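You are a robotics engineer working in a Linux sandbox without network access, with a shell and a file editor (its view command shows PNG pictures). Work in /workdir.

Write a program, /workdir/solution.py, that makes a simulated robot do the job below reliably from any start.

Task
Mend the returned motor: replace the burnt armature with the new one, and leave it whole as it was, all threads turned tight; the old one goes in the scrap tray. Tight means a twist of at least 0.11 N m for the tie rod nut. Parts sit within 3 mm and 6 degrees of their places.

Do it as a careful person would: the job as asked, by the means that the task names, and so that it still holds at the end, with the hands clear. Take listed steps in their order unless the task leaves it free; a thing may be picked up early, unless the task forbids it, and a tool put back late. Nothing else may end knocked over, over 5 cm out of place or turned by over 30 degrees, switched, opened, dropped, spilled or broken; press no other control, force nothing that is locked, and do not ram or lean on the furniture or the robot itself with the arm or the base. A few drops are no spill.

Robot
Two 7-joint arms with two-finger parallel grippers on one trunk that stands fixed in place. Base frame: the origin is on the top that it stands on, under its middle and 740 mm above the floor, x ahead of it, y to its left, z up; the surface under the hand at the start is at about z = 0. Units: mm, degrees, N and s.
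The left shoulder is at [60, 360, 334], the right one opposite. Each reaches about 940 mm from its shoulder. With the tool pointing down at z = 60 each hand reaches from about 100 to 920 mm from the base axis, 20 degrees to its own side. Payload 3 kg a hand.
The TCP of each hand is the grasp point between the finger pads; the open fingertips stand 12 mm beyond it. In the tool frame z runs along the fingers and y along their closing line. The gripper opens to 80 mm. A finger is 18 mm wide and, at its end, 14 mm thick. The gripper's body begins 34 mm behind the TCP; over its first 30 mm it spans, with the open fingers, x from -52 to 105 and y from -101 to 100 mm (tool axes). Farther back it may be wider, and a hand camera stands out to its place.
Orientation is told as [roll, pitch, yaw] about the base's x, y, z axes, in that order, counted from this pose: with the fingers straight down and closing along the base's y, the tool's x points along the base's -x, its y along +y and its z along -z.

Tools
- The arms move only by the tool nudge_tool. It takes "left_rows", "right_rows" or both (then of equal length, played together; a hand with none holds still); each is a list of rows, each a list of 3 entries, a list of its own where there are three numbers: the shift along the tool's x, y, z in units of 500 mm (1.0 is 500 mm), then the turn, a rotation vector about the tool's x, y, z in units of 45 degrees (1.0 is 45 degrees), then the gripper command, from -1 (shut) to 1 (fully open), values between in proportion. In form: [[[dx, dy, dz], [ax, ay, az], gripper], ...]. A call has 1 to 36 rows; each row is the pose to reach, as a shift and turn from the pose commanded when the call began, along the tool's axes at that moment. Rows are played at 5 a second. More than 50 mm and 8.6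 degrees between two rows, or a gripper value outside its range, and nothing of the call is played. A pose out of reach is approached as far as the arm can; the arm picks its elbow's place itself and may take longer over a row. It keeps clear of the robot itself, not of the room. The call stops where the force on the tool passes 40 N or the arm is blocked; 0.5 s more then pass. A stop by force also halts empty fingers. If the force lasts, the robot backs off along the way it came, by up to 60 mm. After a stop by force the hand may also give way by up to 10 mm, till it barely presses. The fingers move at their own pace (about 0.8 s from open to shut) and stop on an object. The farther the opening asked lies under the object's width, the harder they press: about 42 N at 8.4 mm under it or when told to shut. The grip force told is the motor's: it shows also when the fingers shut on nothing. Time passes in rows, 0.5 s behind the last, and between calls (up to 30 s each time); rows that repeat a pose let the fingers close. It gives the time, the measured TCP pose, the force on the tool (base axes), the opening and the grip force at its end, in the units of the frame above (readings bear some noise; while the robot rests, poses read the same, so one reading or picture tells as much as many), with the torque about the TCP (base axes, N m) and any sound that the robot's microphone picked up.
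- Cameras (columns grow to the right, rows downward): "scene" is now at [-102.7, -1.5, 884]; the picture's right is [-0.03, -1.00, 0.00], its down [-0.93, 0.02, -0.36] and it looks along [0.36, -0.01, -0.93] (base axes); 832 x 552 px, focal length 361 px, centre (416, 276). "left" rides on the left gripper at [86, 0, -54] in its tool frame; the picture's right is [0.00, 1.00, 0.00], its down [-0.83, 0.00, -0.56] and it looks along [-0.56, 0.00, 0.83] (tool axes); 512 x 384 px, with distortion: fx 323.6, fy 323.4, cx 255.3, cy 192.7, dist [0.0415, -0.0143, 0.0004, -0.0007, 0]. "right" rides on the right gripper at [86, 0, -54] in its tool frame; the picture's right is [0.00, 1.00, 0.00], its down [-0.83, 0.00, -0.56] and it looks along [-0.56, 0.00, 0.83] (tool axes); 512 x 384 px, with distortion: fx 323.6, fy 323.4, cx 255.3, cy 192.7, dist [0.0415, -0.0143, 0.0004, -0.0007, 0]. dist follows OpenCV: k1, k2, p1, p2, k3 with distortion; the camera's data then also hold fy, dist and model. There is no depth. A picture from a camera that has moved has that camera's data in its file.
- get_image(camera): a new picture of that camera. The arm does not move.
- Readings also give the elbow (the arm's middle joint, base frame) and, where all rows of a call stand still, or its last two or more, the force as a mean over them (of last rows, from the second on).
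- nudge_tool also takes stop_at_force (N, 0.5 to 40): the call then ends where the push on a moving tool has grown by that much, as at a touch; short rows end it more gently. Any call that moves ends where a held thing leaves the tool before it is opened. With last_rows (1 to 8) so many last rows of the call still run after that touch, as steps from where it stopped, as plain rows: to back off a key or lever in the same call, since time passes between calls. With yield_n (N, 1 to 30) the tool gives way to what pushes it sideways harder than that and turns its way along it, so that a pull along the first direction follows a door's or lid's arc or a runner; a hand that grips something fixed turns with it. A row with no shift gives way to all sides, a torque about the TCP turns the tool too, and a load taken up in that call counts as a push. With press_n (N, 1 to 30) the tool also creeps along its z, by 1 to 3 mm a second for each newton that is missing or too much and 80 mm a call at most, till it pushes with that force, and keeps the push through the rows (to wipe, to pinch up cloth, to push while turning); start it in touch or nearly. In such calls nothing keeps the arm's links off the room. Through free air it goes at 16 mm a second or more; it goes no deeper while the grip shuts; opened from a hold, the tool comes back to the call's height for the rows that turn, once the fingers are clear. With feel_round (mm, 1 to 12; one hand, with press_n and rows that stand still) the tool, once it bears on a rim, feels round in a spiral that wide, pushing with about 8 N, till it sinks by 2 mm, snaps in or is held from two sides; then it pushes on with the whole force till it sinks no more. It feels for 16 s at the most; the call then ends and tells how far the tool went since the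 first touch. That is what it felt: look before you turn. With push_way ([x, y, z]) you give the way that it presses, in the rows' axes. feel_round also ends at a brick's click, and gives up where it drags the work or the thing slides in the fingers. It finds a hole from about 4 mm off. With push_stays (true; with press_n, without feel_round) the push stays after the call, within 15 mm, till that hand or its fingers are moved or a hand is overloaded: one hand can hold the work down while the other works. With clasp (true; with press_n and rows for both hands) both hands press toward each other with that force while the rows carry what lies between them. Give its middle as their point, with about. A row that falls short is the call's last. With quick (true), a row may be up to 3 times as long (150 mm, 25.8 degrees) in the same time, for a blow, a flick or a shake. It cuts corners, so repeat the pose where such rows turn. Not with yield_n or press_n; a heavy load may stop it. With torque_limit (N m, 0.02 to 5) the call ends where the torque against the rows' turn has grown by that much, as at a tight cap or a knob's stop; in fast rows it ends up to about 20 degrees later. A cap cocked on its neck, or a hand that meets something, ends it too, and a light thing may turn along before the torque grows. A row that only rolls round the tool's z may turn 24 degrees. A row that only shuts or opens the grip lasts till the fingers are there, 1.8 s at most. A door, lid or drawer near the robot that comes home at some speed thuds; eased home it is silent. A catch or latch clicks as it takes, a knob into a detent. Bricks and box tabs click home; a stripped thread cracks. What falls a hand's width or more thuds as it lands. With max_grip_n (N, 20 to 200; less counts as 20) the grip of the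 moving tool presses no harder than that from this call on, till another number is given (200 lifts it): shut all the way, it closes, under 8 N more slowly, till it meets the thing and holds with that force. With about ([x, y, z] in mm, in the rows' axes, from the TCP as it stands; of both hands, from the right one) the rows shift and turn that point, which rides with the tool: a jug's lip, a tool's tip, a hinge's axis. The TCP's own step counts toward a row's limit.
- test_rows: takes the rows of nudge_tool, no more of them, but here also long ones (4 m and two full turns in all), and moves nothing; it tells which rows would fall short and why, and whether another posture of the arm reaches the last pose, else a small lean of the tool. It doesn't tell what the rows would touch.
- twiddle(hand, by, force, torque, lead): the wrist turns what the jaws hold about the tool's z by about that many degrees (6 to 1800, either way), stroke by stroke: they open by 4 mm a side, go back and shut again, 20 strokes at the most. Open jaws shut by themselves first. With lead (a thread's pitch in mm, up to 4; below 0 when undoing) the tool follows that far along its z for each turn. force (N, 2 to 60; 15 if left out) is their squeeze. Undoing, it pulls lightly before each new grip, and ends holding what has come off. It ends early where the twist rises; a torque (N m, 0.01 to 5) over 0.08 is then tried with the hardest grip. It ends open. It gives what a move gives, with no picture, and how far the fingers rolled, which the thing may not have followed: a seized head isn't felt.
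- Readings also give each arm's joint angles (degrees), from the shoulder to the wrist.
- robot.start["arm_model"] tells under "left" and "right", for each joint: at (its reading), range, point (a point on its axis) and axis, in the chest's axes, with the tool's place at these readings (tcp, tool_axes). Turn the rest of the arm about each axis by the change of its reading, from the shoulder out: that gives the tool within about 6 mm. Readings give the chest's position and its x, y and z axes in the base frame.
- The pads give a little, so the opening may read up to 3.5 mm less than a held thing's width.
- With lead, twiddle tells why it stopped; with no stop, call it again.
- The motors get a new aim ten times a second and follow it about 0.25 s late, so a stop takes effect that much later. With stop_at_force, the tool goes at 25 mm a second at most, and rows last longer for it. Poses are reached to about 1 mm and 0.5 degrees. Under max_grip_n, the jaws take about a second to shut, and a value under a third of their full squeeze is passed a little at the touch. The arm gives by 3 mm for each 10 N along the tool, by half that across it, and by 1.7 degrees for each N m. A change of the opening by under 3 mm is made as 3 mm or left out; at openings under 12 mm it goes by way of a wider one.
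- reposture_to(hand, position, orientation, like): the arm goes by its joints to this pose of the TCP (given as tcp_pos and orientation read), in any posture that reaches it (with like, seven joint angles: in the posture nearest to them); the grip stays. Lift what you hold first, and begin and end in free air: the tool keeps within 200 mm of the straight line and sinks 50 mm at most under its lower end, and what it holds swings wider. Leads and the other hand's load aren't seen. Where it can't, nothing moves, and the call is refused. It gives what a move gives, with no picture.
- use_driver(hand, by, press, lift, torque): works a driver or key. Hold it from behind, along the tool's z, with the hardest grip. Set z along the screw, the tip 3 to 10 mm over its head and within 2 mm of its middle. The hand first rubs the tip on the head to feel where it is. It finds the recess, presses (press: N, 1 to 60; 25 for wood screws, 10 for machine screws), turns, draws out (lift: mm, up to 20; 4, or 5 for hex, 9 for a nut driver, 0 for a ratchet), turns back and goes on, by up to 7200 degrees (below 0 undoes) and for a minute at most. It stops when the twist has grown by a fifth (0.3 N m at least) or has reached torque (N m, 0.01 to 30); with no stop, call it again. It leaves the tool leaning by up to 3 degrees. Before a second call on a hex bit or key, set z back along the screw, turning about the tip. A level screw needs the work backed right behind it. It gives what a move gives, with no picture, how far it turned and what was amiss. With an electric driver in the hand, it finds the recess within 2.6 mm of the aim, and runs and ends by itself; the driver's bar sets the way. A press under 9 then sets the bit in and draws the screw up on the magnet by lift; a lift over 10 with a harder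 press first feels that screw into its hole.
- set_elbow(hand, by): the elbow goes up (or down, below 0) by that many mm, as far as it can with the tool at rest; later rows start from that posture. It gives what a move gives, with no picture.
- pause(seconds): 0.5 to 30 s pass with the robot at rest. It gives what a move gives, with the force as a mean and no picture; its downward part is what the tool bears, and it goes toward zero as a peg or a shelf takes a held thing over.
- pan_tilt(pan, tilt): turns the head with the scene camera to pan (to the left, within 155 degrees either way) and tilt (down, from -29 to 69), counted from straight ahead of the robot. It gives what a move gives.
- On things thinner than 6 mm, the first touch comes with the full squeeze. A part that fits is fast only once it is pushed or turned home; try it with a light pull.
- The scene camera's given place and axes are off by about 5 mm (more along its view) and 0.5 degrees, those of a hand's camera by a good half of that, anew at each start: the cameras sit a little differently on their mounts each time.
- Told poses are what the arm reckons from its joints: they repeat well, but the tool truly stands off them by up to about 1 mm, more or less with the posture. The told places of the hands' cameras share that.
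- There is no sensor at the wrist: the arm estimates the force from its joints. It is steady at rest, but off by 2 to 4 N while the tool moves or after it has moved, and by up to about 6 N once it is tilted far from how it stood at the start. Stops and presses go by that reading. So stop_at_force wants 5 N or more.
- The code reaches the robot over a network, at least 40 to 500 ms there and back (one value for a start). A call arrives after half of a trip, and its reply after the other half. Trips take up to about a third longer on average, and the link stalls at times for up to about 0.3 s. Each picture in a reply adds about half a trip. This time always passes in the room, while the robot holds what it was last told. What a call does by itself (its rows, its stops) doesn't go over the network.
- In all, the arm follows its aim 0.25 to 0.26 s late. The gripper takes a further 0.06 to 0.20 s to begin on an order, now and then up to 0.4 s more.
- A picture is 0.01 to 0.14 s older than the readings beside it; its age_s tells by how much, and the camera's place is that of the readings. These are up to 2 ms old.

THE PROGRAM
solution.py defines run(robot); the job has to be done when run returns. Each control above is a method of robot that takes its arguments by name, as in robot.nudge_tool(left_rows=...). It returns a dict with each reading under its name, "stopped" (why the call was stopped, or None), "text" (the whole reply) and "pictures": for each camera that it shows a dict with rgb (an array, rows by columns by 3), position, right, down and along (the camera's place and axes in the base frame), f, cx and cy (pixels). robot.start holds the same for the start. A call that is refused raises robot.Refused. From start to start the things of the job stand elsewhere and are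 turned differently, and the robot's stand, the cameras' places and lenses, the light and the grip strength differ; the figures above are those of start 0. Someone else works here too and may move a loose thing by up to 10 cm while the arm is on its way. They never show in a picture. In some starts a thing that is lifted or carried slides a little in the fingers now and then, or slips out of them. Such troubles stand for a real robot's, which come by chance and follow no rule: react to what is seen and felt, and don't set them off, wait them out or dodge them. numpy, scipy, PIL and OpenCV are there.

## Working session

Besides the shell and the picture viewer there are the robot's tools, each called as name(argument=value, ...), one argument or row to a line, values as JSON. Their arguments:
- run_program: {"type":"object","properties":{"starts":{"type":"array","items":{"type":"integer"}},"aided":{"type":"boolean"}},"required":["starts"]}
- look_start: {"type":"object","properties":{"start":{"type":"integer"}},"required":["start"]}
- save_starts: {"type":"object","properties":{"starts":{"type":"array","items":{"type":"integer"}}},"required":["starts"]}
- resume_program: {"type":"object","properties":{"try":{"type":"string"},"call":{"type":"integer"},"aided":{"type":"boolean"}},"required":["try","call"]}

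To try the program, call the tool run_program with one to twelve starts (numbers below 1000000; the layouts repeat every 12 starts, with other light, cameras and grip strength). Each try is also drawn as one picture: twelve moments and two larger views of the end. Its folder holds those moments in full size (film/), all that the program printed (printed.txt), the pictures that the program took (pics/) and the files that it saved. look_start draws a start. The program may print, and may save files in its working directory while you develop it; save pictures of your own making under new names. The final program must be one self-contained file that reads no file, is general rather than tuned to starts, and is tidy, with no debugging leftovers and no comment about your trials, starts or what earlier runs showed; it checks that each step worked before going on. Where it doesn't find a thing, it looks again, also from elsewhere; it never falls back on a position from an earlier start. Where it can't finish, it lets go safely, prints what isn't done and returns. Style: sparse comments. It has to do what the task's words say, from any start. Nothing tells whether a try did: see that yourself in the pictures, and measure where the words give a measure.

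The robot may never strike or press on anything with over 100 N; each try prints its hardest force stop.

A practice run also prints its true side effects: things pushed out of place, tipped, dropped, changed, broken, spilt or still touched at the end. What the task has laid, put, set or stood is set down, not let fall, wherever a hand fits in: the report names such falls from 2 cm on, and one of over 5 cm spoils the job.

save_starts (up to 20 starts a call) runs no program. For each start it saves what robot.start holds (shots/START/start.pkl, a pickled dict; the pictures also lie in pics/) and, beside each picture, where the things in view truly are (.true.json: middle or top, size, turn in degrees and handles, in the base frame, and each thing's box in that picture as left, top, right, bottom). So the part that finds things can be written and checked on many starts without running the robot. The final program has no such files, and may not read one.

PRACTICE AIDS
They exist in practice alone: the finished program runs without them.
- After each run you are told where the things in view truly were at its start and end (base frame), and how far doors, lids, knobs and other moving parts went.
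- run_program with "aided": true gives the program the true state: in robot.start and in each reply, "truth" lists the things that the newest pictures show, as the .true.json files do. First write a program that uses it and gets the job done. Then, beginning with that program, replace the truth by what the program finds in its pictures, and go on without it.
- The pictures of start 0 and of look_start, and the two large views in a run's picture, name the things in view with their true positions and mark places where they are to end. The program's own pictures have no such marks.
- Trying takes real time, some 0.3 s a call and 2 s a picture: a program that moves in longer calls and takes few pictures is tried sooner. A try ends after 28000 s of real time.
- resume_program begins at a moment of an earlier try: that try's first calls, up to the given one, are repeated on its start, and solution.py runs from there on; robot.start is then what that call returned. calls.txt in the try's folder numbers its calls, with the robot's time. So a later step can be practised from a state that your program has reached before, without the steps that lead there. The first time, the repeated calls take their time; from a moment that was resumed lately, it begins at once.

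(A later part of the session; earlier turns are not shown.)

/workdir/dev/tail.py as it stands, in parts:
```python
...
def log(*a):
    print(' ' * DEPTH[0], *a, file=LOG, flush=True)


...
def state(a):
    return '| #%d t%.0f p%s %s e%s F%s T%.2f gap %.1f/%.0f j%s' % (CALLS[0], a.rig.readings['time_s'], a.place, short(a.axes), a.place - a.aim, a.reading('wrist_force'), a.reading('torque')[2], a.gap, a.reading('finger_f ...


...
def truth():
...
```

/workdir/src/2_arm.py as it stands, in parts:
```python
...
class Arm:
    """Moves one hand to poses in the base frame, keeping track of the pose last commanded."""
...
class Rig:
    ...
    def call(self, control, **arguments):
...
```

```bash
cd /workdir && cat src/4_job.py
```

```text
# hang: from the TCP down to the part's foot; entry, seat: heights of the foot in the motor.
Part = namedtuple('Part', 'shape width hang entry seat')
PARTS = {'ring': Part(RING, 44, 16, 122, 76), 'spacer': Part(SPACER, 12, 14.5, 115, 94),
         'bearing': Part(BEARING, 19, 13.5, 115, 109), 'shield': Part(SHIELD, 45, 22, 115, 88),
         'first nut': Part(NUT, 14.5, 15, 122, 119), 'second nut': Part(NUT, 14.5, 15, 122, 119)}
NUTS = {'first nut': -ROD, 'second nut': ROD}
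PITCH, STROKE = 0.7, 260.0
TIGHT = 0.16

# Heights on an armature that stands in the motor.
TIP, CORE, COMMUTATOR_TOP, SHAFT_TOP = 14.0, 59.0, 94.5, 114.7

# The right hand holds an armature upright with the middle of its core at HANDOVER.
HANDOVER = np.array([320.0, 100.0, 350.0])
SIDEWAY = np.array([400.0, -80.0, 380.0])
UPRIGHT = frame(-90, 115)
SIDE = Grasp(CORE_RADIUS * UP - 2 * frame(180, 25)[:, 2], 30, 46, 180, 25)

HOPS = [np.zeros(3)] + [radius * along(angle + 30 * k) for k, (radius, count) in enumerate(((0.8, 6), (1.6, 10)))
                        for angle in np.arange(count) * 360 / count]


class Job:
    def __init__(self, robot):
        self.rig, self.bench = Rig(robot), Bench()
        self.left, self.right, self.things = self.rig.left, self.rig.right, self.bench.things

    # Looking

    def overview(self, pan=0):
        self.rig.call('pan_tilt', pan=pan, tilt=62)
        return View(self.rig.call('get_image', camera='scene')['pictures']['scene'])

    def survey(self):
        for arm in (self.right, self.left):
            arm.move([min(arm.aim[0], 470), arm.aim[1], max(arm.aim[2], 320)], step=25)
            self.bench.retire(arm)
        middle = np.array([250.0, 0.0, 0.0])
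        for pan in (0, 20, -20):
            scene = self.overview(pan)
            leaflet = scene.match(LEAFLET, middle + [120, -100, 0], np.arange(-30, 31, 3.0), 280, 4, 8)
            sights = {'motor': scene.search(MOTOR, middle, 300), 'tray': scene.search(TRAY, middle, 420),
                      'armature': scene.search(ARMATURE, middle, 420),
                      'leaflet': scene.refine(LEAFLET, leaflet.place, leaflet.yaw, 20),
                      'left bin': scene.match(BIN, middle + [290, 480, 0], [0.0], 220, 4, 8),
                      'right bin': scene.match(BIN, middle - [-290, 580, 0], [0.0], 220, 4, 8)}
            self.things.update({name: fit for name, fit in sights.items()
                                if fit.score > 0.27 and name not in self.things})
            if {'motor', 'tray', 'armature', 'leaflet'} <= set(self.things):
                break
        if 'motor' not in self.things:
            raise Mishap('the motor is not in sight')

        rough = self.things['motor']
        self.bench.enter(self.left)
        self.bench.travel(self.left, level(rough.place, 300), frame(-90))
        view = self.left.look()
        stand = view.search(STAND, rough.place, 300)
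        motor = self.calibrate(view.search(MOTOR, rough.place, 40))
        for name, fit in self.things.items():
            self.things[name] = fit._replace(place=fit.place + motor.place - rough.place)
        self.things['motor'] = motor._replace(yaw=wrap(motor.yaw + 90, 180) - 90)
        if stand.score > 0.5:
            self.things['stand'] = stand

    def views(self, arm, place, top):
        """Two pictures with the hand half a turn apart, so that errors of the camera's mount cancel.

        Where the hand has no room to turn, there is only one.
        """
        z, middle = self.bench.spin_height(place, top + 56), -arm.twist(place, 0)
        if z is None:
            poses = [(level(place, top + height), middle + twist) for height in (60, 100, 150) for twist in range(-120, 121, 15)]
            poses = [max(poses, key=lambda pose: min(self.bench.hand_room(pose[0], frame(pose[1]), arm.gap), 20))]
        else:
            poses = [(level(place, z), middle + twist) for twist in ((90, -90) if arm.wrist > 0 else (-90, 90))]
        for over, yaw in poses:
            self.bench.travel(arm, over, frame(yaw, max(0.0, 27 - np.degrees(np.arctan2(86, over[2] + 54 - top)))))
            yield arm.look()

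    def calibrate(self, motor):
        """Finds how the left camera truly sits on its hand, from the motor's known size and height."""
        arm = self.left
        arm.camera_shift = np.zeros(3)
        views = [(view.picture, arm.axes) for view in self.views(arm, motor.place, 129)]
        lifts = np.arange(-10.5, 11, 1.5)
        scores = sum(np.array([view.refine(MOTOR, motor.place + lift * UP, motor.yaw, 14).score for lift in lifts])
                     for view in (View(picture, rows=CLEAR_ROWS) for picture, _ in views))
        arm.camera_shift[2] = np.interp(summit(scores), np.arange(len(lifts)), lifts)
        for _ in range(2):
            fits = [View(picture, axes @ arm.camera_shift, CLEAR_ROWS).locate(MOTOR, motor, 14) for picture, axes in views]
            motor = mean_fit(fits, MOTOR)
            arm.camera_shift += views[0][1].T @ (motor.place - fits[0].place)
        if motor.score < 0.4:
            raise Mishap('the motor is not where it seemed to be')
        return motor

    def measure(self, arm, shape, guess, reach=8.0):
        top = max(piece[:, 2].max() for _, pieces in shape.layers for piece in pieces)
        fits = []
        for view in self.views(arm, guess.place, guess.place[2] + top):
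            fits.append(view.locate(shape, fits[0] if fits else guess, reach))
            if fits[-1].score < SEEN:
                return None
        return mean_fit(fits, shape) if apart(fits[0].place, fits[-1].place) < reach else None

    def sightings(self, arm, name, shape):
        """Where a loose thing may be: at its last place, then seen near that, then anywhere on the bench."""
        last = self.things[name]
        yield last
        others = [np.array([x, y, 0.0]) for x in (170, 330) for y in (-300, -100, 100, 300)]
        for place, twist in [(last.place, 0), (last.place, 90)] + [(p, 0) for p in sorted(others, key=lambda p: apart(p, last.place))]:
            over = level(np.clip(place, (170, -400, 0), (420, 400, 0)), 290)
            axes = frame(twist - arm.twist(over, 0), 30)
            if self.bench.route(arm, over, axes):
                self.bench.travel(arm, over, axes)
                fit = arm.look().search(shape, place, 160, lambda places: self.bench.vacant(places, name))
                if fit.score > SEEN:
                    yield fit

    def find(self, arm, name, shape):
        for guess in self.sightings(arm, name, shape):
            fit = self.measure(arm, shape, guess, 14)
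            if fit:
                self.things[name] = fit
                return
        raise Mishap(f'the {name} is not in sight')

    # Handling

    def take(self, arm, name, shape, grasp):
        """Picks a thing off the bench and tells how it sits in the hand."""
        fit = self.things[name]
        place, axes = grasp.pose(fit.place, fit.yaw)
        arm.jaws(grasp.opening)
        self.bench.travel(arm, place + 45 * UP, axes)
        check = arm.look().refine(shape, fit.place, fit.yaw, 12)
        if check.score < SEEN or apart(check.place, fit.place) > 7:
            raise Mishap(f'the {name} has moved')
        if arm.feel(place) and arm.place[2] > place[2] + 2:
            arm.rise(place[2] + 40)
            raise Mishap(f'the hand met something beside the {name}')
        arm.close_on(grasp.width)
        arm.hold(name, self.things.pop(name))
        arm.rise(place[2] + 40, 8)

    def set_down(self, arm, place, axes, opening):
        self.bench.travel(arm, place + 35 * UP, axes)
        arm.feel(place - 2 * UP)
        if arm.place[2] > place[2] + 4:
            arm.rise(place[2] + 45)
            raise Mishap('something lies in the way')
        arm.release(opening)
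        arm.rise(place[2] + 45, 10)

    def spot_for(self, name, uses):
        arm, grasp = uses[0]
        self.bench.enter(arm)
        keep_clear = None
        if name != 'armature' and 'armature' in self.things:
            place, axes = SIDE.pose(*self.things['armature'][1:])
            keep_clear = place + hand_points(SIDE.opening) @ axes.T
        for spot in self.bench.free_spots(name, uses, keep_clear)[:60:5]:
            if self.bench.reaches(arm, *grasp.pose(spot.place, spot.yaw)):
                return spot
        raise Mishap(f'there is no room for the {name}')

    def park(self, name):
        part = PARTS[name]
        grasp = Grasp(part.hang * UP, part.width, part.width + 16)
        spot = self.spot_for(name, [(self.left, grasp)])
        try:
            self.set_down(self.left, *grasp.pose(spot.place, spot.yaw), grasp.opening)
            self.things[name] = spot
        except Slipped:
            self.things[name] = spot._replace(place=level(self.left.place, 0))
            self.left.release(grasp.opening)
            self.find(self.left, name, part.shape)

    def fetch(self, name):
        part = PARTS[name]
        self.find(self.left, name, part.shape)
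        grasps = [Grasp(part.hang * UP, part.width, part.width + 16, yaw) for yaw in range(0, 360, part.shape.period or 30)]
        self.take(self.left, name, part.shape, self.bench.best_grasp(self.left, grasps, name))

    def grip_at(self, place, yaw, width):
        arm = self.left
        arm.jaws(width + 14)
        self.bench.travel(arm, place + 35 * UP, frame(yaw))
        if arm.feel(place):
            arm.rise(place[2] + 35)
            raise Mishap('the fingers met something on their way down')
        arm.close_on(width)

    def rod(self, name):
        motor = self.things['motor']
        return motor.place + NUTS[name] * along(motor.yaw)

    # The spare

    def spare_is_ready(self):
        return self.bench.merit(self.right, SIDE, *self.things['armature'][1:], ['armature']) >= 6

    def ready_spare(self):
        """Sees to it that the right hand can take the new armature by its core."""
        if self.spare_is_ready():
            return
        self.find(self.left, 'armature', ARMATURE)
        if self.spare_is_ready():
            return
        grasp = self.bench.best_grasp(self.left, armature_grasps(), 'armature')
        self.take(self.left, 'armature', ARMATURE, grasp)
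        grasp = grasp._replace(yaw=180 * round(grasp.yaw / 180), cost=0)
        spot = self.spot_for('armature', [(self.left, grasp), (self.right, SIDE)])
        self.set_down(self.left, *grasp.pose(spot.place, spot.yaw), grasp.width + 14)
        self.things['armature'] = spot
        self.find(self.left, 'armature', ARMATURE)

    # Taking the motor apart

    def over_nut(self, name, z, twist):
        return level(self.rod(name), z), frame(twist - self.left.twist(self.rod(name), 0))

    def unscrew(self, name):
        arm = self.left
        arm.jaws(24)
        self.bench.travel(arm, *self.over_nut(name, 160, -STROKE / 2))
        if arm.feel(level(self.rod(name), 130)):
            raise Mishap(f'the fingers did not pass the {name}')
        for _ in range(9):
            arm.close_on(PARTS[name].width)
            arm.roll(-STROKE, PITCH)
            arm.jaws(24)
            arm.roll(STROKE)
        if not any('come off' in arm.twiddle(by=-720, lead=-PITCH, force=40, torque=0.4) for _ in range(6)):
            raise Mishap(f'the {name} does not come off')
        arm.hold(name, Fit(1, arm.place - PARTS[name].hang * UP, 0))
        arm.rise(165, 5)
        self.park(name)

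    def lift_shield(self):
        motor, part = self.things['motor'], PARTS['shield']
        self.grip_at(level(motor.place, part.seat + part.hang), motor.yaw, part.width)
        self.left.hold('shield', motor._replace(place=level(motor.place, part.seat)))
        self.left.rise(155, 4)
        self.park('shield')

    def present(self):
        """Brings the right hand in from the side, to the middle of the core at the handover."""
        arm, ahead = self.right, UPRIGHT[:, 2]
        if not np.allclose(arm.aim_axes, UPRIGHT, atol=0.05):
            if apart(arm.aim, arm.rest) > 50:
                self.bench.cross(arm, arm.gate, frame(-90))
            arm.reposture(arm.gate, -90)
            arm.move(arm.gate, UPRIGHT)
        arm.move(SIDEWAY, UPRIGHT)
        arm.move(HANDOVER - 30 * ahead - [0, 60, 0], UPRIGHT, 25)
        arm.move(HANDOVER - 30 * ahead, UPRIGHT, 10)
        if arm.feel(HANDOVER - 2 * ahead):
            raise Mishap('the right hand met something at the handover')

    def withdraw(self):
        arm, ahead = self.right, UPRIGHT[:, 2]
        arm.move(HANDOVER - 30 * ahead, UPRIGHT, 8)
        arm.move(HANDOVER - 30 * ahead - [0, 60, 0], UPRIGHT, 20)
        arm.move(SIDEWAY, UPRIGHT, 25)
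        arm.move(arm.gate, UPRIGHT)

    def above_handover(self, height):
        """The place at the handover of what stands at this height in the motor."""
        return HANDOVER + (height - CORE) * UP

    def hand_over_old(self):
        """The bearing sits tight on the shaft, so armature, spacer and ring come out with it."""
        motor, part = self.things['motor'], PARTS['bearing']
        height = 102 + part.hang
        self.grip_at(level(motor.place, height), motor.yaw, part.width)
        self.left.hold('old armature', motor._replace(place=level(motor.place, TIP)))
        self.left.rise(175, 4)
        self.left.rise(245, 10)
        self.bench.travel(self.left, self.above_handover(height), frame(-90))
        self.right.jaws(52)
        self.present()
        self.right.close_on(30)

    def pull_bearing(self):
        arm = self.left
        arm.move(arm.aim + 22 * UP, step=1, free=False)
        arm.hold('bearing', Fit(1, arm.place - PARTS['bearing'].hang * UP, 0))
        arm.rise(HANDOVER[2] + 120, 8)
        self.withdraw()
        self.park('bearing')

    def lift_off(self, name, height):
        part, arm = PARTS[name], self.left
        self.bench.travel(arm, self.above_handover(180), frame(-90))
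        self.present()
        list(self.views(arm, HANDOVER, HANDOVER[2] + 56))
        self.grip_at(self.above_handover(height + part.hang), -90, part.width)
        arm.hold(name, Fit(1, self.above_handover(height), -90))
        if arm.feel(self.above_handover(SHAFT_TOP + part.hang + 8)):
            raise Mishap(f'the {name} sticks on the shaft')
        arm.rise(HANDOVER[2] + 120, 8)
        self.withdraw()
        self.park(name)

    def scrap_old(self):
        arm = self.right
        self.find(self.left, 'tray', TRAY)
        self.bench.retire(self.left)
        arm.move(arm.gate, frame(-90))
        arm.hang = 40
        self.bench.enter(arm)
        tray = self.things['tray']
        lay = [Grasp(23 * UP, 30, 46, yaw + skew, 14, 0, abs(skew) / 10) for yaw in (0, 180) for skew in range(-40, 41, 20)]
        grasp = self.bench.best_grasp(arm, lay, 'tray')
        self.set_down(arm, *grasp.pose(tray.place, tray.yaw), grasp.opening)
        self.bench.retire(arm)

    # Putting it together

    def measure_rods(self):
        fit = self.measure(self.left, RODS, self.things['motor'])
        if not fit:
            raise Mishap('the tie rods are not in sight')
        self.things['motor'] = fit

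    def hand_over_new(self):
        left, right = self.left, self.right
        self.ready_spare()
        self.bench.retire(left)
        self.find(right, 'armature', ARMATURE)
        self.take(right, 'armature', ARMATURE, SIDE)
        self.bench.cross(right, right.gate, frame(-90))
        self.bench.travel(left, self.above_handover(180), frame(-90))
        self.present()
        list(self.views(left, HANDOVER, HANDOVER[2] + 56))
        self.grip_at(self.above_handover(COMMUTATOR_TOP + 0.5), -90, 12.5)
        left.hold('armature', Fit(1, self.above_handover(TIP), -90))
        right.release(52)
        self.withdraw()
        right.move(right.gate, frame(-90))
        self.bench.retire(right)

    def lower_onto(self, place, yaw, entry, seat, slack=1.5):
        """Lowers the held part until it is seated; where it lands on an edge, it tries again close by."""
        arm = self.left
        axes = frame(yaw)
        self.bench.travel(arm, level(place, 140 + arm.hang), axes)
        for hop in HOPS:
            arm.settle(level(place, entry + 2) + hop, axes, arm.foot)
            arm.feel(level(arm.aim, seat + arm.hang - 3), 6, 1.5)
            if arm.place[2] - arm.hang < seat + slack:
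                return
            arm.move(level(arm.aim, entry + 4 + arm.hang), step=4, free=False)
        raise Mishap(f'the {arm.load} does not go on')

    def insert_armature(self):
        motor = self.things['motor']
        self.lower_onto(motor.place, motor.yaw, 78, TIP)
        self.left.release(30)
        self.left.rise(160, 8)

    def fit(self, name):
        part, arm = PARTS[name], self.left
        self.measure_rods()
        self.fetch(name)
        motor = self.things['motor']
        place = self.rod(name) if name in NUTS else motor.place
        yaw = motor.yaw + (wrap(arm.skew, 180) if part.shape.period else 0)
        self.lower_onto(place, yaw, part.entry, part.seat)
        arm.release(part.width + 12)
        if name == 'bearing':
            self.press_bearing()
        if name in NUTS:
            self.tighten(name)
        arm.rise(160, 8)

    def press_bearing(self):
        arm = self.left
        arm.rise(136, 5)
        arm.jaws(8)
        arm.feel(level(arm.aim, 110), 30, 1)
        if arm.place[2] > 123:
            raise Mishap('the bearing does not go home')

    def tighten(self, name):
        arm = self.left
        arm.move(*self.over_nut(name, 134, STROKE / 2), free=False)
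        for _ in range(14):
            arm.close_on(PARTS[name].width)
            met = arm.roll(STROKE, PITCH, torque_limit=0.06)
            if met:
                break
            arm.jaws(24)
            arm.roll(-STROKE)
        arm.twiddle(by=360, lead=PITCH, force=40, torque=TIGHT)

    def steps(self):
        return [('find the things', self.survey), ('lay the new armature ready', self.ready_spare),
                ('take off the first nut', lambda: self.unscrew('first nut')),
                ('take off the second nut', lambda: self.unscrew('second nut')),
                ('take off the end shield', self.lift_shield),
                ('take out the old armature', self.hand_over_old),
                ('pull the bearing', self.pull_bearing),
                ('take off the spacer', lambda: self.lift_off('spacer', 94)),
                ('take off the brush ring', lambda: self.lift_off('ring', 72)),
                ('scrap the old armature', self.scrap_old),
                ('measure the rods', self.measure_rods),
                ('take the new armature', self.hand_over_new),
                ('put in the new armature', self.insert_armature),
                *[(f'fit the {name}', lambda name=name: self.fit(name))
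                  for name in ('ring', 'spacer', 'bearing', 'shield', 'second nut', 'first nut')],
                ('clear the hands', lambda: self.bench.retire(self.left))]


def run(robot):
    job = Job(robot)
    for what, step in job.steps():
        for attempt in range(3):
            try:
                step()
                break
            except Mishap as mishap:
                print(f'Trouble at "{what}": {mishap}')
                if attempt == 2 or job.left.load or job.right.load:
                    raise
```

```bash
cd /workdir && cat dev/tail.py dev/build.py dev/sheet.py dev/crop.py; cat dev/things.json | head -c 1500; ls runs/022_start0 runs/022_start0/pics | tail -50
```

```text
# ---- dev tail ----
import pickle, base64, functools, traceback, time as _time
np.set_printoptions(suppress=True, precision=2, linewidth=250)
LOG = open('log.txt', 'w')
DEPTH = [0]


def log(*a):
    print(' ' * DEPTH[0], *a, file=LOG, flush=True)


def short(v):
    if isinstance(v, Fit):
        return 'Fit(%.2f %s %.1f)' % (v.score, v.place, v.yaw)
    if isinstance(v, Shape):
        return next((k for k, s in globals().items() if s is v), 'shape')
    if isinstance(v, Arm):
        return v.name[0].upper()
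    if isinstance(v, Grasp):
        return 'Grasp(%s %s)' % (v.site, np.array(v[1:]))
    if isinstance(v, np.ndarray) and v.shape == (3, 3):
        return 'ypr%s' % Rotation.from_matrix(v @ DOWN_AXES).as_euler('ZXY', degrees=True)[[0, 2, 1]].round(1)
    if isinstance(v, (list, tuple)) and len(v) > 4:
        return '[%d]' % len(v)
    if isinstance(v, (list, tuple)):
        return '(' + ' '.join(map(short, v)) + ')'
    if isinstance(v, (float, np.floating)):
        return '%.2f' % v
    if isinstance(v, (View, Job, Bench)):
        return ''
    return str(v)


def state(a):
    return '| #%d t%.0f p%s %s e%s F%s T%.2f gap %.1f/%.0f j%s' % (CALLS[0], a.rig.readings['time_s'], a.place, short(a.axes), a.place - a.aim, a.reading('wrist_force'), a.reading('torque')[2], a.gap, a.reading('finger_force'), a.reading('joint angles')[[0, 2, 4, 6]].astype(int))


def spy(cls, names, before=False):
    for n in names.split():
        if not hasattr(cls, n):
            continue
        def make(f, n=n):
            @functools.wraps(f)
            def g(self, *a, **k):
                head = '%s%s(%s)' % (short(self) + '.' if cls is Arm else '', n, ' '.join([short(x) for x in a] + ['%s=%s' % (x, short(y)) for x, y in k.items()]))
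                if before:
                    log('>', head)
                    DEPTH[0] += 1
                try:
                    r = f(self, *a, **k)
                except Mishap as m:
                    log('!!', head, m, state(self) if cls is Arm else '')
                    raise
                finally:
                    if before:
                        DEPTH[0] -= 1
                if not before or r is not None:
                    log(head if not before else '< ' + n, '->', short(r), state(self) if cls is Arm else '')
                if n in TRUTH_AFTER:
                    truth()
                return r
            return g
        setattr(cls, n, make(getattr(cls, n)))


CALLS = [0]
LAST = {}
SHOWN = {}
TRUTH_AFTER = {'look'}


def truth():
    for t in LAST.get('truth', []):
        if any(n in t['name'] for n in ('leaflet', 'bin')):
            continue
        c = t.get('centre') or t.get('top')
        line = '%s %s yaw %s tilt %s' % (t['name'], c, t.get('yaw'), t.get('tilt'))
        if line not in SHOWN:
            SHOWN[line] = 1
            log('      truth', line)


_call = Rig.call


def call(self, control, **arguments):
    CALLS[0] += 1
    r = _call(self, control, **arguments)
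    LAST.update(r)
    if control == 'set_elbow':
        log('   elbow', state(getattr(self, arguments['hand'])))
    if r.get('stopped'):
        log('   STOP #%d' % CALLS[0], control, r['stopped'][:150])
    odd = {k: v for k, v in r.items() if not k.startswith(('left_', 'right_', 'left j', 'right j', 'chest', 'head', 'time', 'text', 'truth', 'pict', 'stop', 'taken', 'every row'))}
    if odd:
        log('   odd #%d' % CALLS[0], str(odd)[:260])
    return r


Rig.call = call
spy(Arm, 'feel settle close_on release twiddle look reposture hold roll')
spy(View, 'locate search')
spy(Bench, 'best_grasp reaches')
spy(Job, ' '.join(n for n in vars(Job) if not n.startswith('_') and n not in ('steps', 'rod', 'above_handover', 'views', 'attempt', 'sightings', 'spare_is_ready', 'over_nut', 'overview') and callable(getattr(Job, n))), True)

_steps, _init, _run = Job.steps, Job.__init__, run
ARM_KEYS = 'aim aim_axes doubt grip load foot skew hang camera_shift'.split()


def dump(job):
    plain = lambda v: ('Fit', tuple(v)) if isinstance(v, Fit) else v
    return dict(calls=CALLS[0], things={k: tuple(v) for k, v in job.things.items()},
                arms=[{k: getattr(a, k) for k in ARM_KEYS if hasattr(a, k)} for a in (job.left, job.right)],
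                rest={k: plain(v) for k, v in vars(job).items() if k not in ('rig', 'bench', 'left', 'right', 'things')})


def steps(self):
    out, states = [], {}
    for i, (what, step) in enumerate(_steps(self)):
        def go(i=i, what=what, step=step):
            log('==== STEP', i, what, 'after call', CALLS[0], 't', self.rig.readings['time_s'])
            if i not in states:
                states[i] = pickle.dumps(dump(self))
                pickle.dump(states, open('states.pkl', 'wb'))
            return step()
        if FIRST <= i <= FINAL:
            out.append((what, go))
    return out


def init(self, robot):
    _init(self, robot)
    JOB.append(self)
    if STATE:
        s = pickle.loads(base64.b64decode(STATE))
        CALLS[0] = s['calls']
        self.things.update({k: Fit(*v) for k, v in s['things'].items()})
        for a, d in zip((self.left, self.right), s['arms']):
            vars(a).update(d)
        vars(self).update({k: Fit(*v[1]) if isinstance(v, tuple) and v[:1] == ('Fit',) else v for k, v in s['rest'].items()})


JOB = []
Job.steps, Job.__init__ = steps, init


def run(robot):
    try:
        _run(robot)
        log('==== END calls', CALLS[0], 't', LAST.get('time_s'))
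    except Exception:
        log('==== CRASH', traceback.format_exc())
        print('CRASH', traceback.format_exc()[-300:])
        for cam in ('left', 'right', 'scene'):
            JOB[0].rig.call('get_image', camera=cam)
            truth()
# usage: build.py [final] | [first=N] [last=N] [from=RUN] [extra=FILE]
import sys, glob, pickle, base64
opt = dict(a.split('=') if '=' in a else (a, 1) for a in sys.argv[1:])
s = ''.join(open(f).read() for f in sorted(glob.glob('/workdir/src/*.py')))
if 'final' not in opt:
    first, state = int(opt.get('first', 0)), ''
    if 'from' in opt:
        run = glob.glob('/workdir/runs/%s*' % opt['from'])[0]
        raw = pickle.load(open(run + '/states.pkl', 'rb'))[first]
        state = base64.b64encode(raw).decode()
        print('resume', run.split('/')[-1], 'call', pickle.loads(raw)['calls'])
    s += '\n\nFIRST, FINAL, STATE = %d, %d, %r\n' % (first, int(opt.get('last', 99)), state)
    if 'extra' in opt:
        s += open(opt['extra']).read()
    s += open('/workdir/dev/tail.py').read()
compile(s, 'solution.py', 'exec')
open('/workdir/solution.py', 'w').write(s)
print(len(s.split('\n')), 'lines')
import sys,glob
from PIL import Image, ImageDraw
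# usage: sheet.py out cols scale rot180(0/1) files...
out,cols,sc,r=sys.argv[1],int(sys.argv[2]),float(sys.argv[3]),int(sys.argv[4])
fs=sys.argv[5:]
ims=[]
for f in fs:
    im=Image.open(f).convert('RGB')
    if r: im=im.rotate(180)
    im=im.resize((int(im.width*sc),int(im.height*sc)),Image.LANCZOS)
    ImageDraw.Draw(im).text((3,3),f.split('/')[-1],fill=(255,255,0))
    ims.append(im)
w=max(i.width for i in ims);h=max(i.height for i in ims)
W=Image.new('RGB',(w*cols,h*((len(ims)+cols-1)//cols)))
for i,im in enumerate(ims): W.paste(im,((i%cols)*w,(i//cols)*h))
W.save(out)
# usage: crop.py out cols r  file:x,y,z ...   (crops round a 3d point, rotated upright)
import sys; sys.path.insert(0,'/workdir/dev')
from vis import *
out,cols,r=sys.argv[1],int(sys.argv[2]),int(sys.argv[3]); ims=[]
for a in sys.argv[4:]:
    f,P=a.split(':'); p=load(f); u,v=project(p,np.array(P.split(','),float))
    im=cv2.copyMakeBorder(p['rgb'],r,r,r,r,0)[int(v):int(v)+2*r,int(u):int(u)+2*r]
    im=cv2.resize((255*(im/255.)**0.65).astype(np.uint8),(320,320),interpolation=cv2.INTER_CUBIC)[::-1,::-1,::-1].copy()
    cv2.putText(im,f.split('/')[-3][-7:]+' '+f.split('/')[-1][:5],(2,12),0,0.45,(0,255,255)); ims.append(im)
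while len(ims)%cols: ims.append(0*ims[0])
cv2.imwrite(out,np.vstack([np.hstack(ims[i:i+cols]) for i in range(0,len(ims),cols)]))
{"0": {"motor": [[210.0, 0.0, 0.0], -90], "stand": [[267.1687337549149, -200.25358521068327, 0.0], 89.31083488464355], "armature": [[129.28989928337165, -199.69846310392956, 0.0], 70.0], "tray": [[304.0, 300.0, 0.0], -63.0], "leaflet": [[303.51469741740823, -91.68415722119786, 0.0], 1.0]}, "1": {"motor": [[210.0, -150.0, 0.0], -90], "stand": [[270.33944963508765, -362.6950833445506, 0.0], 89.4061427116394], "armature": [[313.526708147705, -252.40330099830675, 0.0], 314.0], "tray": [[251.0, 192.0, 0.0], -104.0], "leaflet": [[407.73506914992697, -195.7314997163081, 0.0], 4.0]}, "2": {"motor": [[210.0, -150.0, 0.0], -90], "stand": [[270.55459638231827, -354.79801635553207, 0.0], 90.31084394454956], "armature": [[328.7860619515673, -259.1697777844051, 0.0], 310.0], "tray": [[204.0, 197.0, 0.0], -124.0], "leaflet": [[404.51469741740823, -89.31584277880214, 0.0], -1.0]}, "3": {"motor": [[210.0, -150.0, 0.0], -90], "stand": [[273.29191730839693, -362.0749098772426, 0.0], 89.76481294631958], "armature": [[322.28989928337165, -345.69846310392956, 0.0], 70.0], "tray": [[216.0, 120.0, 0.0], -80.0], "leaflet": [[396.55878519265724, -198.36780143179135, 0.0], 2.0]}, "4": {"motor": [[210.0, -150.0, 0.0], -90], "stand": [[266.9572759654064, -362.72060284292894, 0.0], 89.8728175163269], "armature": [[96.378186779085, -146.8063084796916, 0.0], 106.0], "tray": [[246.0, 179.0, 0.0], -76.0], "leaflet": [[368.2382463419522, -244.5990048363404, 0.0], 16.0]}, "5": {"motor": [[210.0, -150.0, 0.0], -runs/022_start0:
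calls.txt
film
film.png
log.txt
pics
printed.txt
solution.py
states.pkl

runs/022_start0/pics:
000_left.json
000_left.png
000_right.json
000_right.png
000_scene.json
000_scene.png
013_scene.json
013_scene.png
019_left.json
019_left.png
022_left.json
022_left.png
027_left.json
027_left.png
031_left.json
031_left.png
037_left.json
037_left.png
055_left.json
055_left.png
059_left.json
059_left.png
243_left.json
243_left.png
247_left.json
247_left.png
276_left.json
276_left.png
279_left.json
279_left.png
339_left.json
339_left.png
340_right.json
340_right.png
341_scene.json
341_scene.png
```

```bash
cd /workdir && grep -n "STEP" runs/022_start0/log.txt; sed -n '/STEP 5/,$p' runs/022_start0/log.txt | grep -v "odd\|fall short\|reaches" | cut -c1-230 | head -90
```

```text
1: ==== STEP 0 find the things after call 0 t 0.0
30: ==== STEP 1 lay the new armature ready after call 21 t 35.6
59: ==== STEP 2 take off the first nut after call 47 t 87.4
102: ==== STEP 3 take off the second nut after call 99 t 207.9
144: ==== STEP 4 take off the end shield after call 150 t 330.8
158: ==== STEP 5 take out the old armature after call 163 t 359.6
169: ==== STEP 6 pull the bearing after call 183 t 405.5
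181: ==== STEP 7 take off the spacer after call 196 t 433.1
208: ==== STEP 8 take off the brush ring after call 226 t 495.0
 ==== STEP 5 take out the old armature after call 163 t 359.6
 > hand_over_old()
  > grip_at([210.73  -0.17 115.5 ] -89.99 19)
   L.reposture([270. -60. 330.]) -> None | #167 t368 p[270.2 -60.  329.7] ypr[-108.3   -0.1   -0.1] e[0. 0. 0.] F[-0.5  0.2  2.5] T0.23 gap 33.4/0 j[ 61   1   0 -45]
   L.feel([210.73  -0.17 115.5 ]) -> False | #170 t375 p[211.    0.1 116.2] ypr[-90.3   0.3   0.2] e[0.27 0.27 0.7 ] F[-0.1 -0.5  2. ] T0.13 gap 33.4/0 j[ 59   8   0 -22]
   L.close_on(19) -> None | #171 t376 p[211.    0.1 116.2] ypr[-90.3   0.3   0.2] e[0.27 0.27 0.7 ] F[ 0.  -0.5  2. ] T0.14 gap 17.0/42 j[ 59   8   0 -22]
  L.hold(old armature Fit(0.72 [210.73  -0.17  14.  ] -90.0)) -> None | #171 t376 p[211.    0.1 116.2] ypr[-90.3   0.3   0.2] e[0.27 0.27 0.7 ] F[ 0.  -0.5  2. ] T0.14 gap 17.0/42 j[ 59   8   0 -22]
  > present()
   R.reposture([ 400. -460.  380.] -90) -> None | #177 t390 p[ 399.6 -460.   380.2] ypr[-89.7  -0.1   0.2] e[0. 0. 0.] F[-0.4 -2.5  1. ] T-0.02 gap 52.1/0 j[-16   0   0  73]
   R.feel([320.    98.19 349.15]) -> False | #182 t404 p[320.1  98.3 349.5] ypr[-90.1 114.8  -0.3] e[0.1  0.11 0.35] F[ 0.1 -1.2  2.4] T-0.40 gap 52.1/0 j[ 32  12 140  18]
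  R.close_on(30) -> None | #183 t406 p[320.1  98.2 349.2] ypr[-90.2 114.8  -0.2] e[0.1  0.01 0.05] F[-0.3 -0.5  3.4] T-0.34 gap 29.4/42 j[ 32  12 140  17]
 ==== STEP 6 pull the bearing after call 183 t 405.5
 > pull_bearing()
  L.hold(bearing Fit(1.00 [319.5  99.9 415.7] 0.0)) -> None | #184 t411 p[319.5  99.9 429.2] ypr[-89.9   0.1   0. ] e[-0.38 -0.21  0.69] F[ 0.  -0.7 -1.3] T-0.05 gap 17.0/42 j[ 54  -7  -4 -40]
  > withdraw()
  > park(bearing)
   > spot_for(bearing ((L Grasp([ 0.   0.  13.5] [19. 35.  0.  0.  0.  0.]))))
   < spot_for -> Fit(2.72 [436. 262.   0.] 210.0) 
   > set_down(L [436.  262.   13.5] ypr[-150.    0.    0.] 35)
       STOP #194 nudge_tool stopped in row 19 (left hand): the force on the tool changed by as much as was asked; the commanded pose now lies on the row's line, as far along as t
    L.feel([436.  262.   11.5]) -> True | #194 t430 p[436.3 261.9  14.5] ypr[-150.     0.     0.1] e[0. 0. 0.] F[0.2 0.1 1.3] T0.08 gap 17.0/42 j[  47  -21   53 -175]
    L.release(35) -> None | #195 t431 p[436.4 261.9  14.5] ypr[-150.     0.     0.1] e[0.1 0.  0. ] F[0.2 0.  1.4] T0.09 gap 35.1/0 j[  47  -21   53 -175]
 ==== STEP 7 take off the spacer after call 196 t 433.1
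 > lift_off(spacer 94)
  > present()
   R.feel([320.    98.19 349.15]) -> False | #202 t449 p[320.1  98.3 349.7] ypr[-90.1 114.9  -0. ] e[0.1  0.11 0.55] F[ 0.3 -1.4  0.7] T-0.41 gap 29.2/42 j[ 34  10 140  17]
  L.look() ->  | #205 t453 p[320.1 100.3 462. ] ypr[ 0.  -0.1  0.1] e[ 0.08  0.19 -0.02] F[-0.4  0.4  0.4] T0.16 gap 35.1/0 j[33  8  4 40]
        truth brush ring [322.0, 92.0, 368.0] yaw -53.0 tilt 17
        truth brass spacer [320.0, 99.0, 389.0] yaw -90.0 tilt 0
        truth rear bearing [436.0, 262.0, 4.0] yaw -150.0 tilt 0
        truth end shield [220.0, 142.0, 14.0] yaw -60.0 tilt 0
        truth tie rod nut [149.0, -111.0, 7.0] yaw -126.0 tilt 0
        truth tie rod nut [196.0, -134.0, 7.0] yaw 91.0 tilt 0
        truth burnt armature [320.0, 100.0, 355.0] yaw -90.0 tilt 0
  L.look() ->  | #208 t458 p[320.4 100.  462. ] ypr[179.8   0.    0. ] e[ 0.29 -0.   -0.01] F[-0.7 -1.5  0.1] T-0.05 gap 35.1/0 j[  75  -22  -13 -121]
        truth burnt armature [320.0, 99.0, 356.0] yaw -90.0 tilt 0
  > grip_at([320.  100.  399.5] -90 12)
   L.feel([320.  100.  399.5]) -> False | #212 t467 p[320.1  99.6 399.5] ypr[-90.    0.   -0.2] e[ 0.1 -0.4  0. ] F[-0.7 -0.5  1.6] T0.14 gap 26.0/0 j[ 53  -7  -4 -41]
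   L.close_on(12) -> None | #213 t469 p[320.1  99.6 399.5] ypr[-90.    0.   -0.2] e[ 0.1 -0.4  0. ] F[-0.6 -0.4  1.7] T0.15 gap 11.1/42 j[ 53  -7  -4 -41]
  L.hold(spacer Fit(1.00 [320. 100. 385.] -90.0)) -> None | #213 t469 p[320.1  99.6 399.5] ypr[-90.    0.   -0.2] e[ 0.1 -0.4  0. ] F[-0.6 -0.4  1.7] T0.15 gap 11.1/42 j[ 53  -7  -4 -41]
  L.feel([320.  100.  428.2]) -> False | #214 t472 p[320.5  99.7 429.1] ypr[-90.    0.   -0.2] e[ 0.5 -0.3  0.9] F[-0.6 -0.3 -2.1] T-0.05 gap 11.1/42 j[ 53  -6  -3 -41]
  > withdraw()
  > park(spacer)
   > spot_for(spacer ((L Grasp([ 0.   0.  14.5] [12. 28.  0.  0.  0.  0.]))))
   < spot_for -> Fit(2.73 [ 220. -170.    0.] 0.0) 
   > set_down(L [ 220.  -170.    14.5] ypr[-0.  0.  0.] 28)
    L.feel([ 220.  -170.    12.5]) -> False | #224 t492 p[ 219.8 -170.1   14.1] ypr[-0.   0.2  0. ] e[-0.2 -0.1  1.6] F[-0.7  1.2  5.5] T0.23 gap 11.1/42 j[ 62   9 -13  82]
    L.release(28) -> None | #225 t493 p[ 219.9 -170.3   12.3] ypr[-0.   0.2  0. ] e[-0.1 -0.3 -0.2] F[-0.5  0.2  1.8] T0.27 gap 28.1/0 j[ 62   9 -13  82]
 ==== STEP 8 take off the brush ring after call 226 t 495.0
 > lift_off(ring 72)
  > present()
   R.feel([320.    98.19 349.15]) -> False | #232 t512 p[319.9  98.4 349.2] ypr[-90.  115.    0.1] e[-0.1   0.21  0.05] F[-0.2 -1.8  0.8] T-0.50 gap 29.2/42 j[ 35  10 140  17]
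  L.look() ->  | #235 t516 p[320.  100.1 461.7] ypr[-0.   0.  -0.1] e[ 0.    0.08 -0.27] F[-0.6  0.   1. ] T0.14 gap 28.1/0 j[37  5  3 41]
        truth brush ring [322.0, 92.0, 367.0] yaw -54.0 tilt 17
        truth burnt armature [320.0, 99.0, 355.0] yaw -90.0 tilt 0
  L.look() ->  | #238 t522 p[320.   99.9 461.8] ypr[179.9  -0.1  -0.1] e[-0.01 -0.08 -0.18] F[-0.8  0.8 -0.2] T-0.06 gap 28.1/0 j[  79  -24  -15 -119]
  > grip_at([320. 100. 379.] -90 44)
   L.feel([320. 100. 379.]) -> False | #242 t531 p[320.5  99.4 378.8] ypr[-89.8   0.2  -0.1] e[ 0.5 -0.6 -0.2] F[-0.7  0.5  2.3] T0.00 gap 58.2/0 j[ 57 -10  -6 -38]
   L.close_on(44) -> None | #243 t532 p[320.4  99.4 379.1] ypr[-89.8   0.1   0. ] e[ 0.4 -0.6  0.1] F[2.2 0.2 1.6] T-0.08 gap 43.7/42 j[ 57 -10  -6 -38]
  L.hold(ring Fit(1.00 [320. 100. 363.] -90.0)) -> None | #243 t532 p[320.4  99.4 379.1] ypr[-89.8   0.1   0. ] e[ 0.4 -0.6  0.1] F[2.2 0.2 1.6] T-0.08 gap 43.7/42 j[ 57 -10  -6 -38]
  L.feel([320.  100.  429.7]) -> False | #244 t538 p[320.2 100.  429.9] ypr[-89.8   0.1  -0.1] e[0.2 0.  0.2] F[-0.5  0.5 -2.6] T-0.06 gap 43.7/42 j[ 57  -9  -5 -39]
  > withdraw()
  > park(ring)
   > spot_for(ring ((L Grasp([ 0.  0. 16.] [44. 60.  0.  0.  0.  0.]))))
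   < spot_for -> Fit(-8.64 [ 160. -170.    0.] 150.0) 
   > set_down(L [ 160. -170.   16.] ypr[150.   0.   0.] 60)
       STOP #294 nudge_tool stopped in row 16 (left hand): the force on the tool changed by as much as was asked; the commanded pose now lies on the row's line, as far along as t
    L.feel([ 160. -170.   14.]) -> True | #294 t566 p[ 159.6 -170.8   25.8] ypr[150.2  -0.2   0. ] e[0. 0. 0.] F[0.1 0.5 1.3] T0.11 gap 43.7/42 j[  83   -3    5 -134]
    !! set_down(L [ 160. -170.   16.] ypr[150.   0.   0.] 60) something lies in the way 
   !! park(ring) something lies in the way 
  !! lift_off(ring 72) something lies in the way 
 ==== CRASH Traceback (most recent call last):
  File "solution.py", line 1188, in run
    _run(robot)
    ~~~~^^^^^^^
  File "solution.py", line 1029, in run
    step()
    ~~~~^^
  File "solution.py", line 1164, in go
    return step()
  File "solution.py", line 1014, in <lambda>
    ('take off the brush ring', lambda: self.lift_off('ring', 72)),
                                        ~~~~~~~~~~~~~^^^^^^^^^^^^
  File "solution.py", line 1089, in g
    r = f(self, *a, **k)
  File "solution.py", line 912, in lift_off
    self.park(name)
    ~~~~~~~~~^^^^^^
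  File "solution.py", line 1089, in g
    r = f(self, *a, **k)
```

```bash
cd /workdir && python dev/sheet.py /tmp/s.png 2 1.3 1 runs/022_start0/pics/243_left.png runs/022_start0/pics/247_left.png runs/022_start0/pics/276_left.png runs/022_start0/pics/279_left.png
```

```text
(no output)
```

View /tmp/s.png

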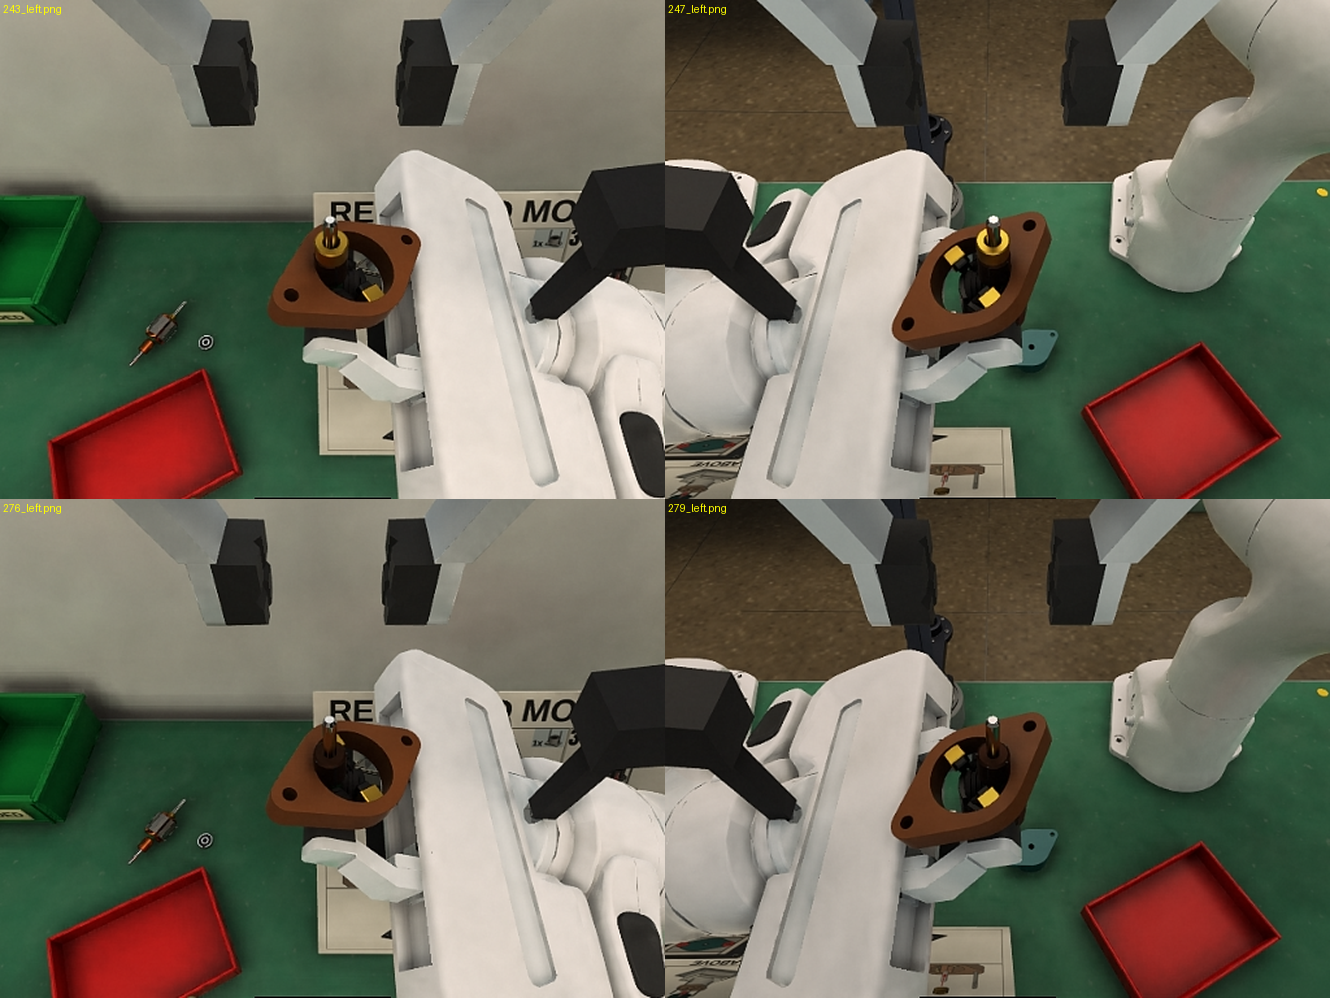

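```bash
cd /workdir && cat > /tmp/extra.py <<'EOF'
_play = Arm.play
def play(self, poses, free=True, **options):
    r = _play(self, poses, free, **options)
    log('play', self.name, state(self))
    self.rig.call('get_image', camera='left'); truth()
    self.rig.call('get_image', camera='right'); truth()
    return r
Arm.play = play
EOF
python dev/build.py first=5 last=6 from=022_start0 extra=/tmp/extra.py
```

```text
resume 022_start0 call 163
1204 lines
```

resume_program(
  try="022_start0",
  call=163,
  aided=true,
)

```text
start 0: the program ran to its end; ended at 445 s after 73 calls; force stops 0; side effects: rm burnt is still touched; rm brushes is still touched; picture: runs/023_start0/film.png
truly, at the start (base frame, mm): motor housing middle [210.0, 0.0, 76.0], turned -90.0 degrees; new armature middle [131.0, -195.0, 15.0], turned -110.0 degrees; brush ring middle [210.0, 0.0, 82.0], turned -90.0 degrees; end shield middle [210.0, 0.0, 101.0], turned -90.0 degrees; tie rod nut middle [210.0, 31.0, 122.0], turned -90.0 degrees; tie rod nut middle [210.0, -31.0, 122.0], turned -90.0 degrees; scrap tray top [304.0, 300.0, 4.0], turned -63.0 degrees; returned motor leaflet middle [400.0, -90.0, 133.0], turned -89.0 degrees; parts bin middle [545.0, 520.0, 35.0], turned -90.0 degrees; scrap tray middle [304.0, 300.0, 15.0], turned -63.0 degrees
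truly, at the end (base frame, mm): motor housing middle [210.0, 0.0, 76.0], turned -90.0 degrees; new armature middle [447.0, 320.0, 15.0], turned -120.0 degrees; brush ring middle [399.0, -457.0, 399.0], turned -89.0 degrees; brass spacer middle [400.0, -457.0, 419.0], turned -90.0 degrees; rear bearing middle [437.0, 261.0, 4.0], turned -150.0 degrees; end shield middle [220.0, 142.0, 14.0], turned -60.0 degrees; tie rod nut middle [149.0, -111.0, 7.0], turned -126.0 degrees; tie rod nut middle [196.0, -134.0, 7.0], turned 91.0 degrees; burnt armature middle [399.0, -458.0, 386.0], turned -90.0 degrees; scrap tray top [304.0, 300.0, 4.0], turned -63.0 degrees; scrap tray middle [304.0, 300.0, 15.0], turned -63.0 degrees; parts bin middle [545.0, 520.0, 35.0], turned -90.0 degrees; returned motor leaflet middle [403.0, -96.0, 133.0], turned -90.0 degrees; parts bin middle [545.0, -520.0, 35.0], turned -90.0 degrees
```

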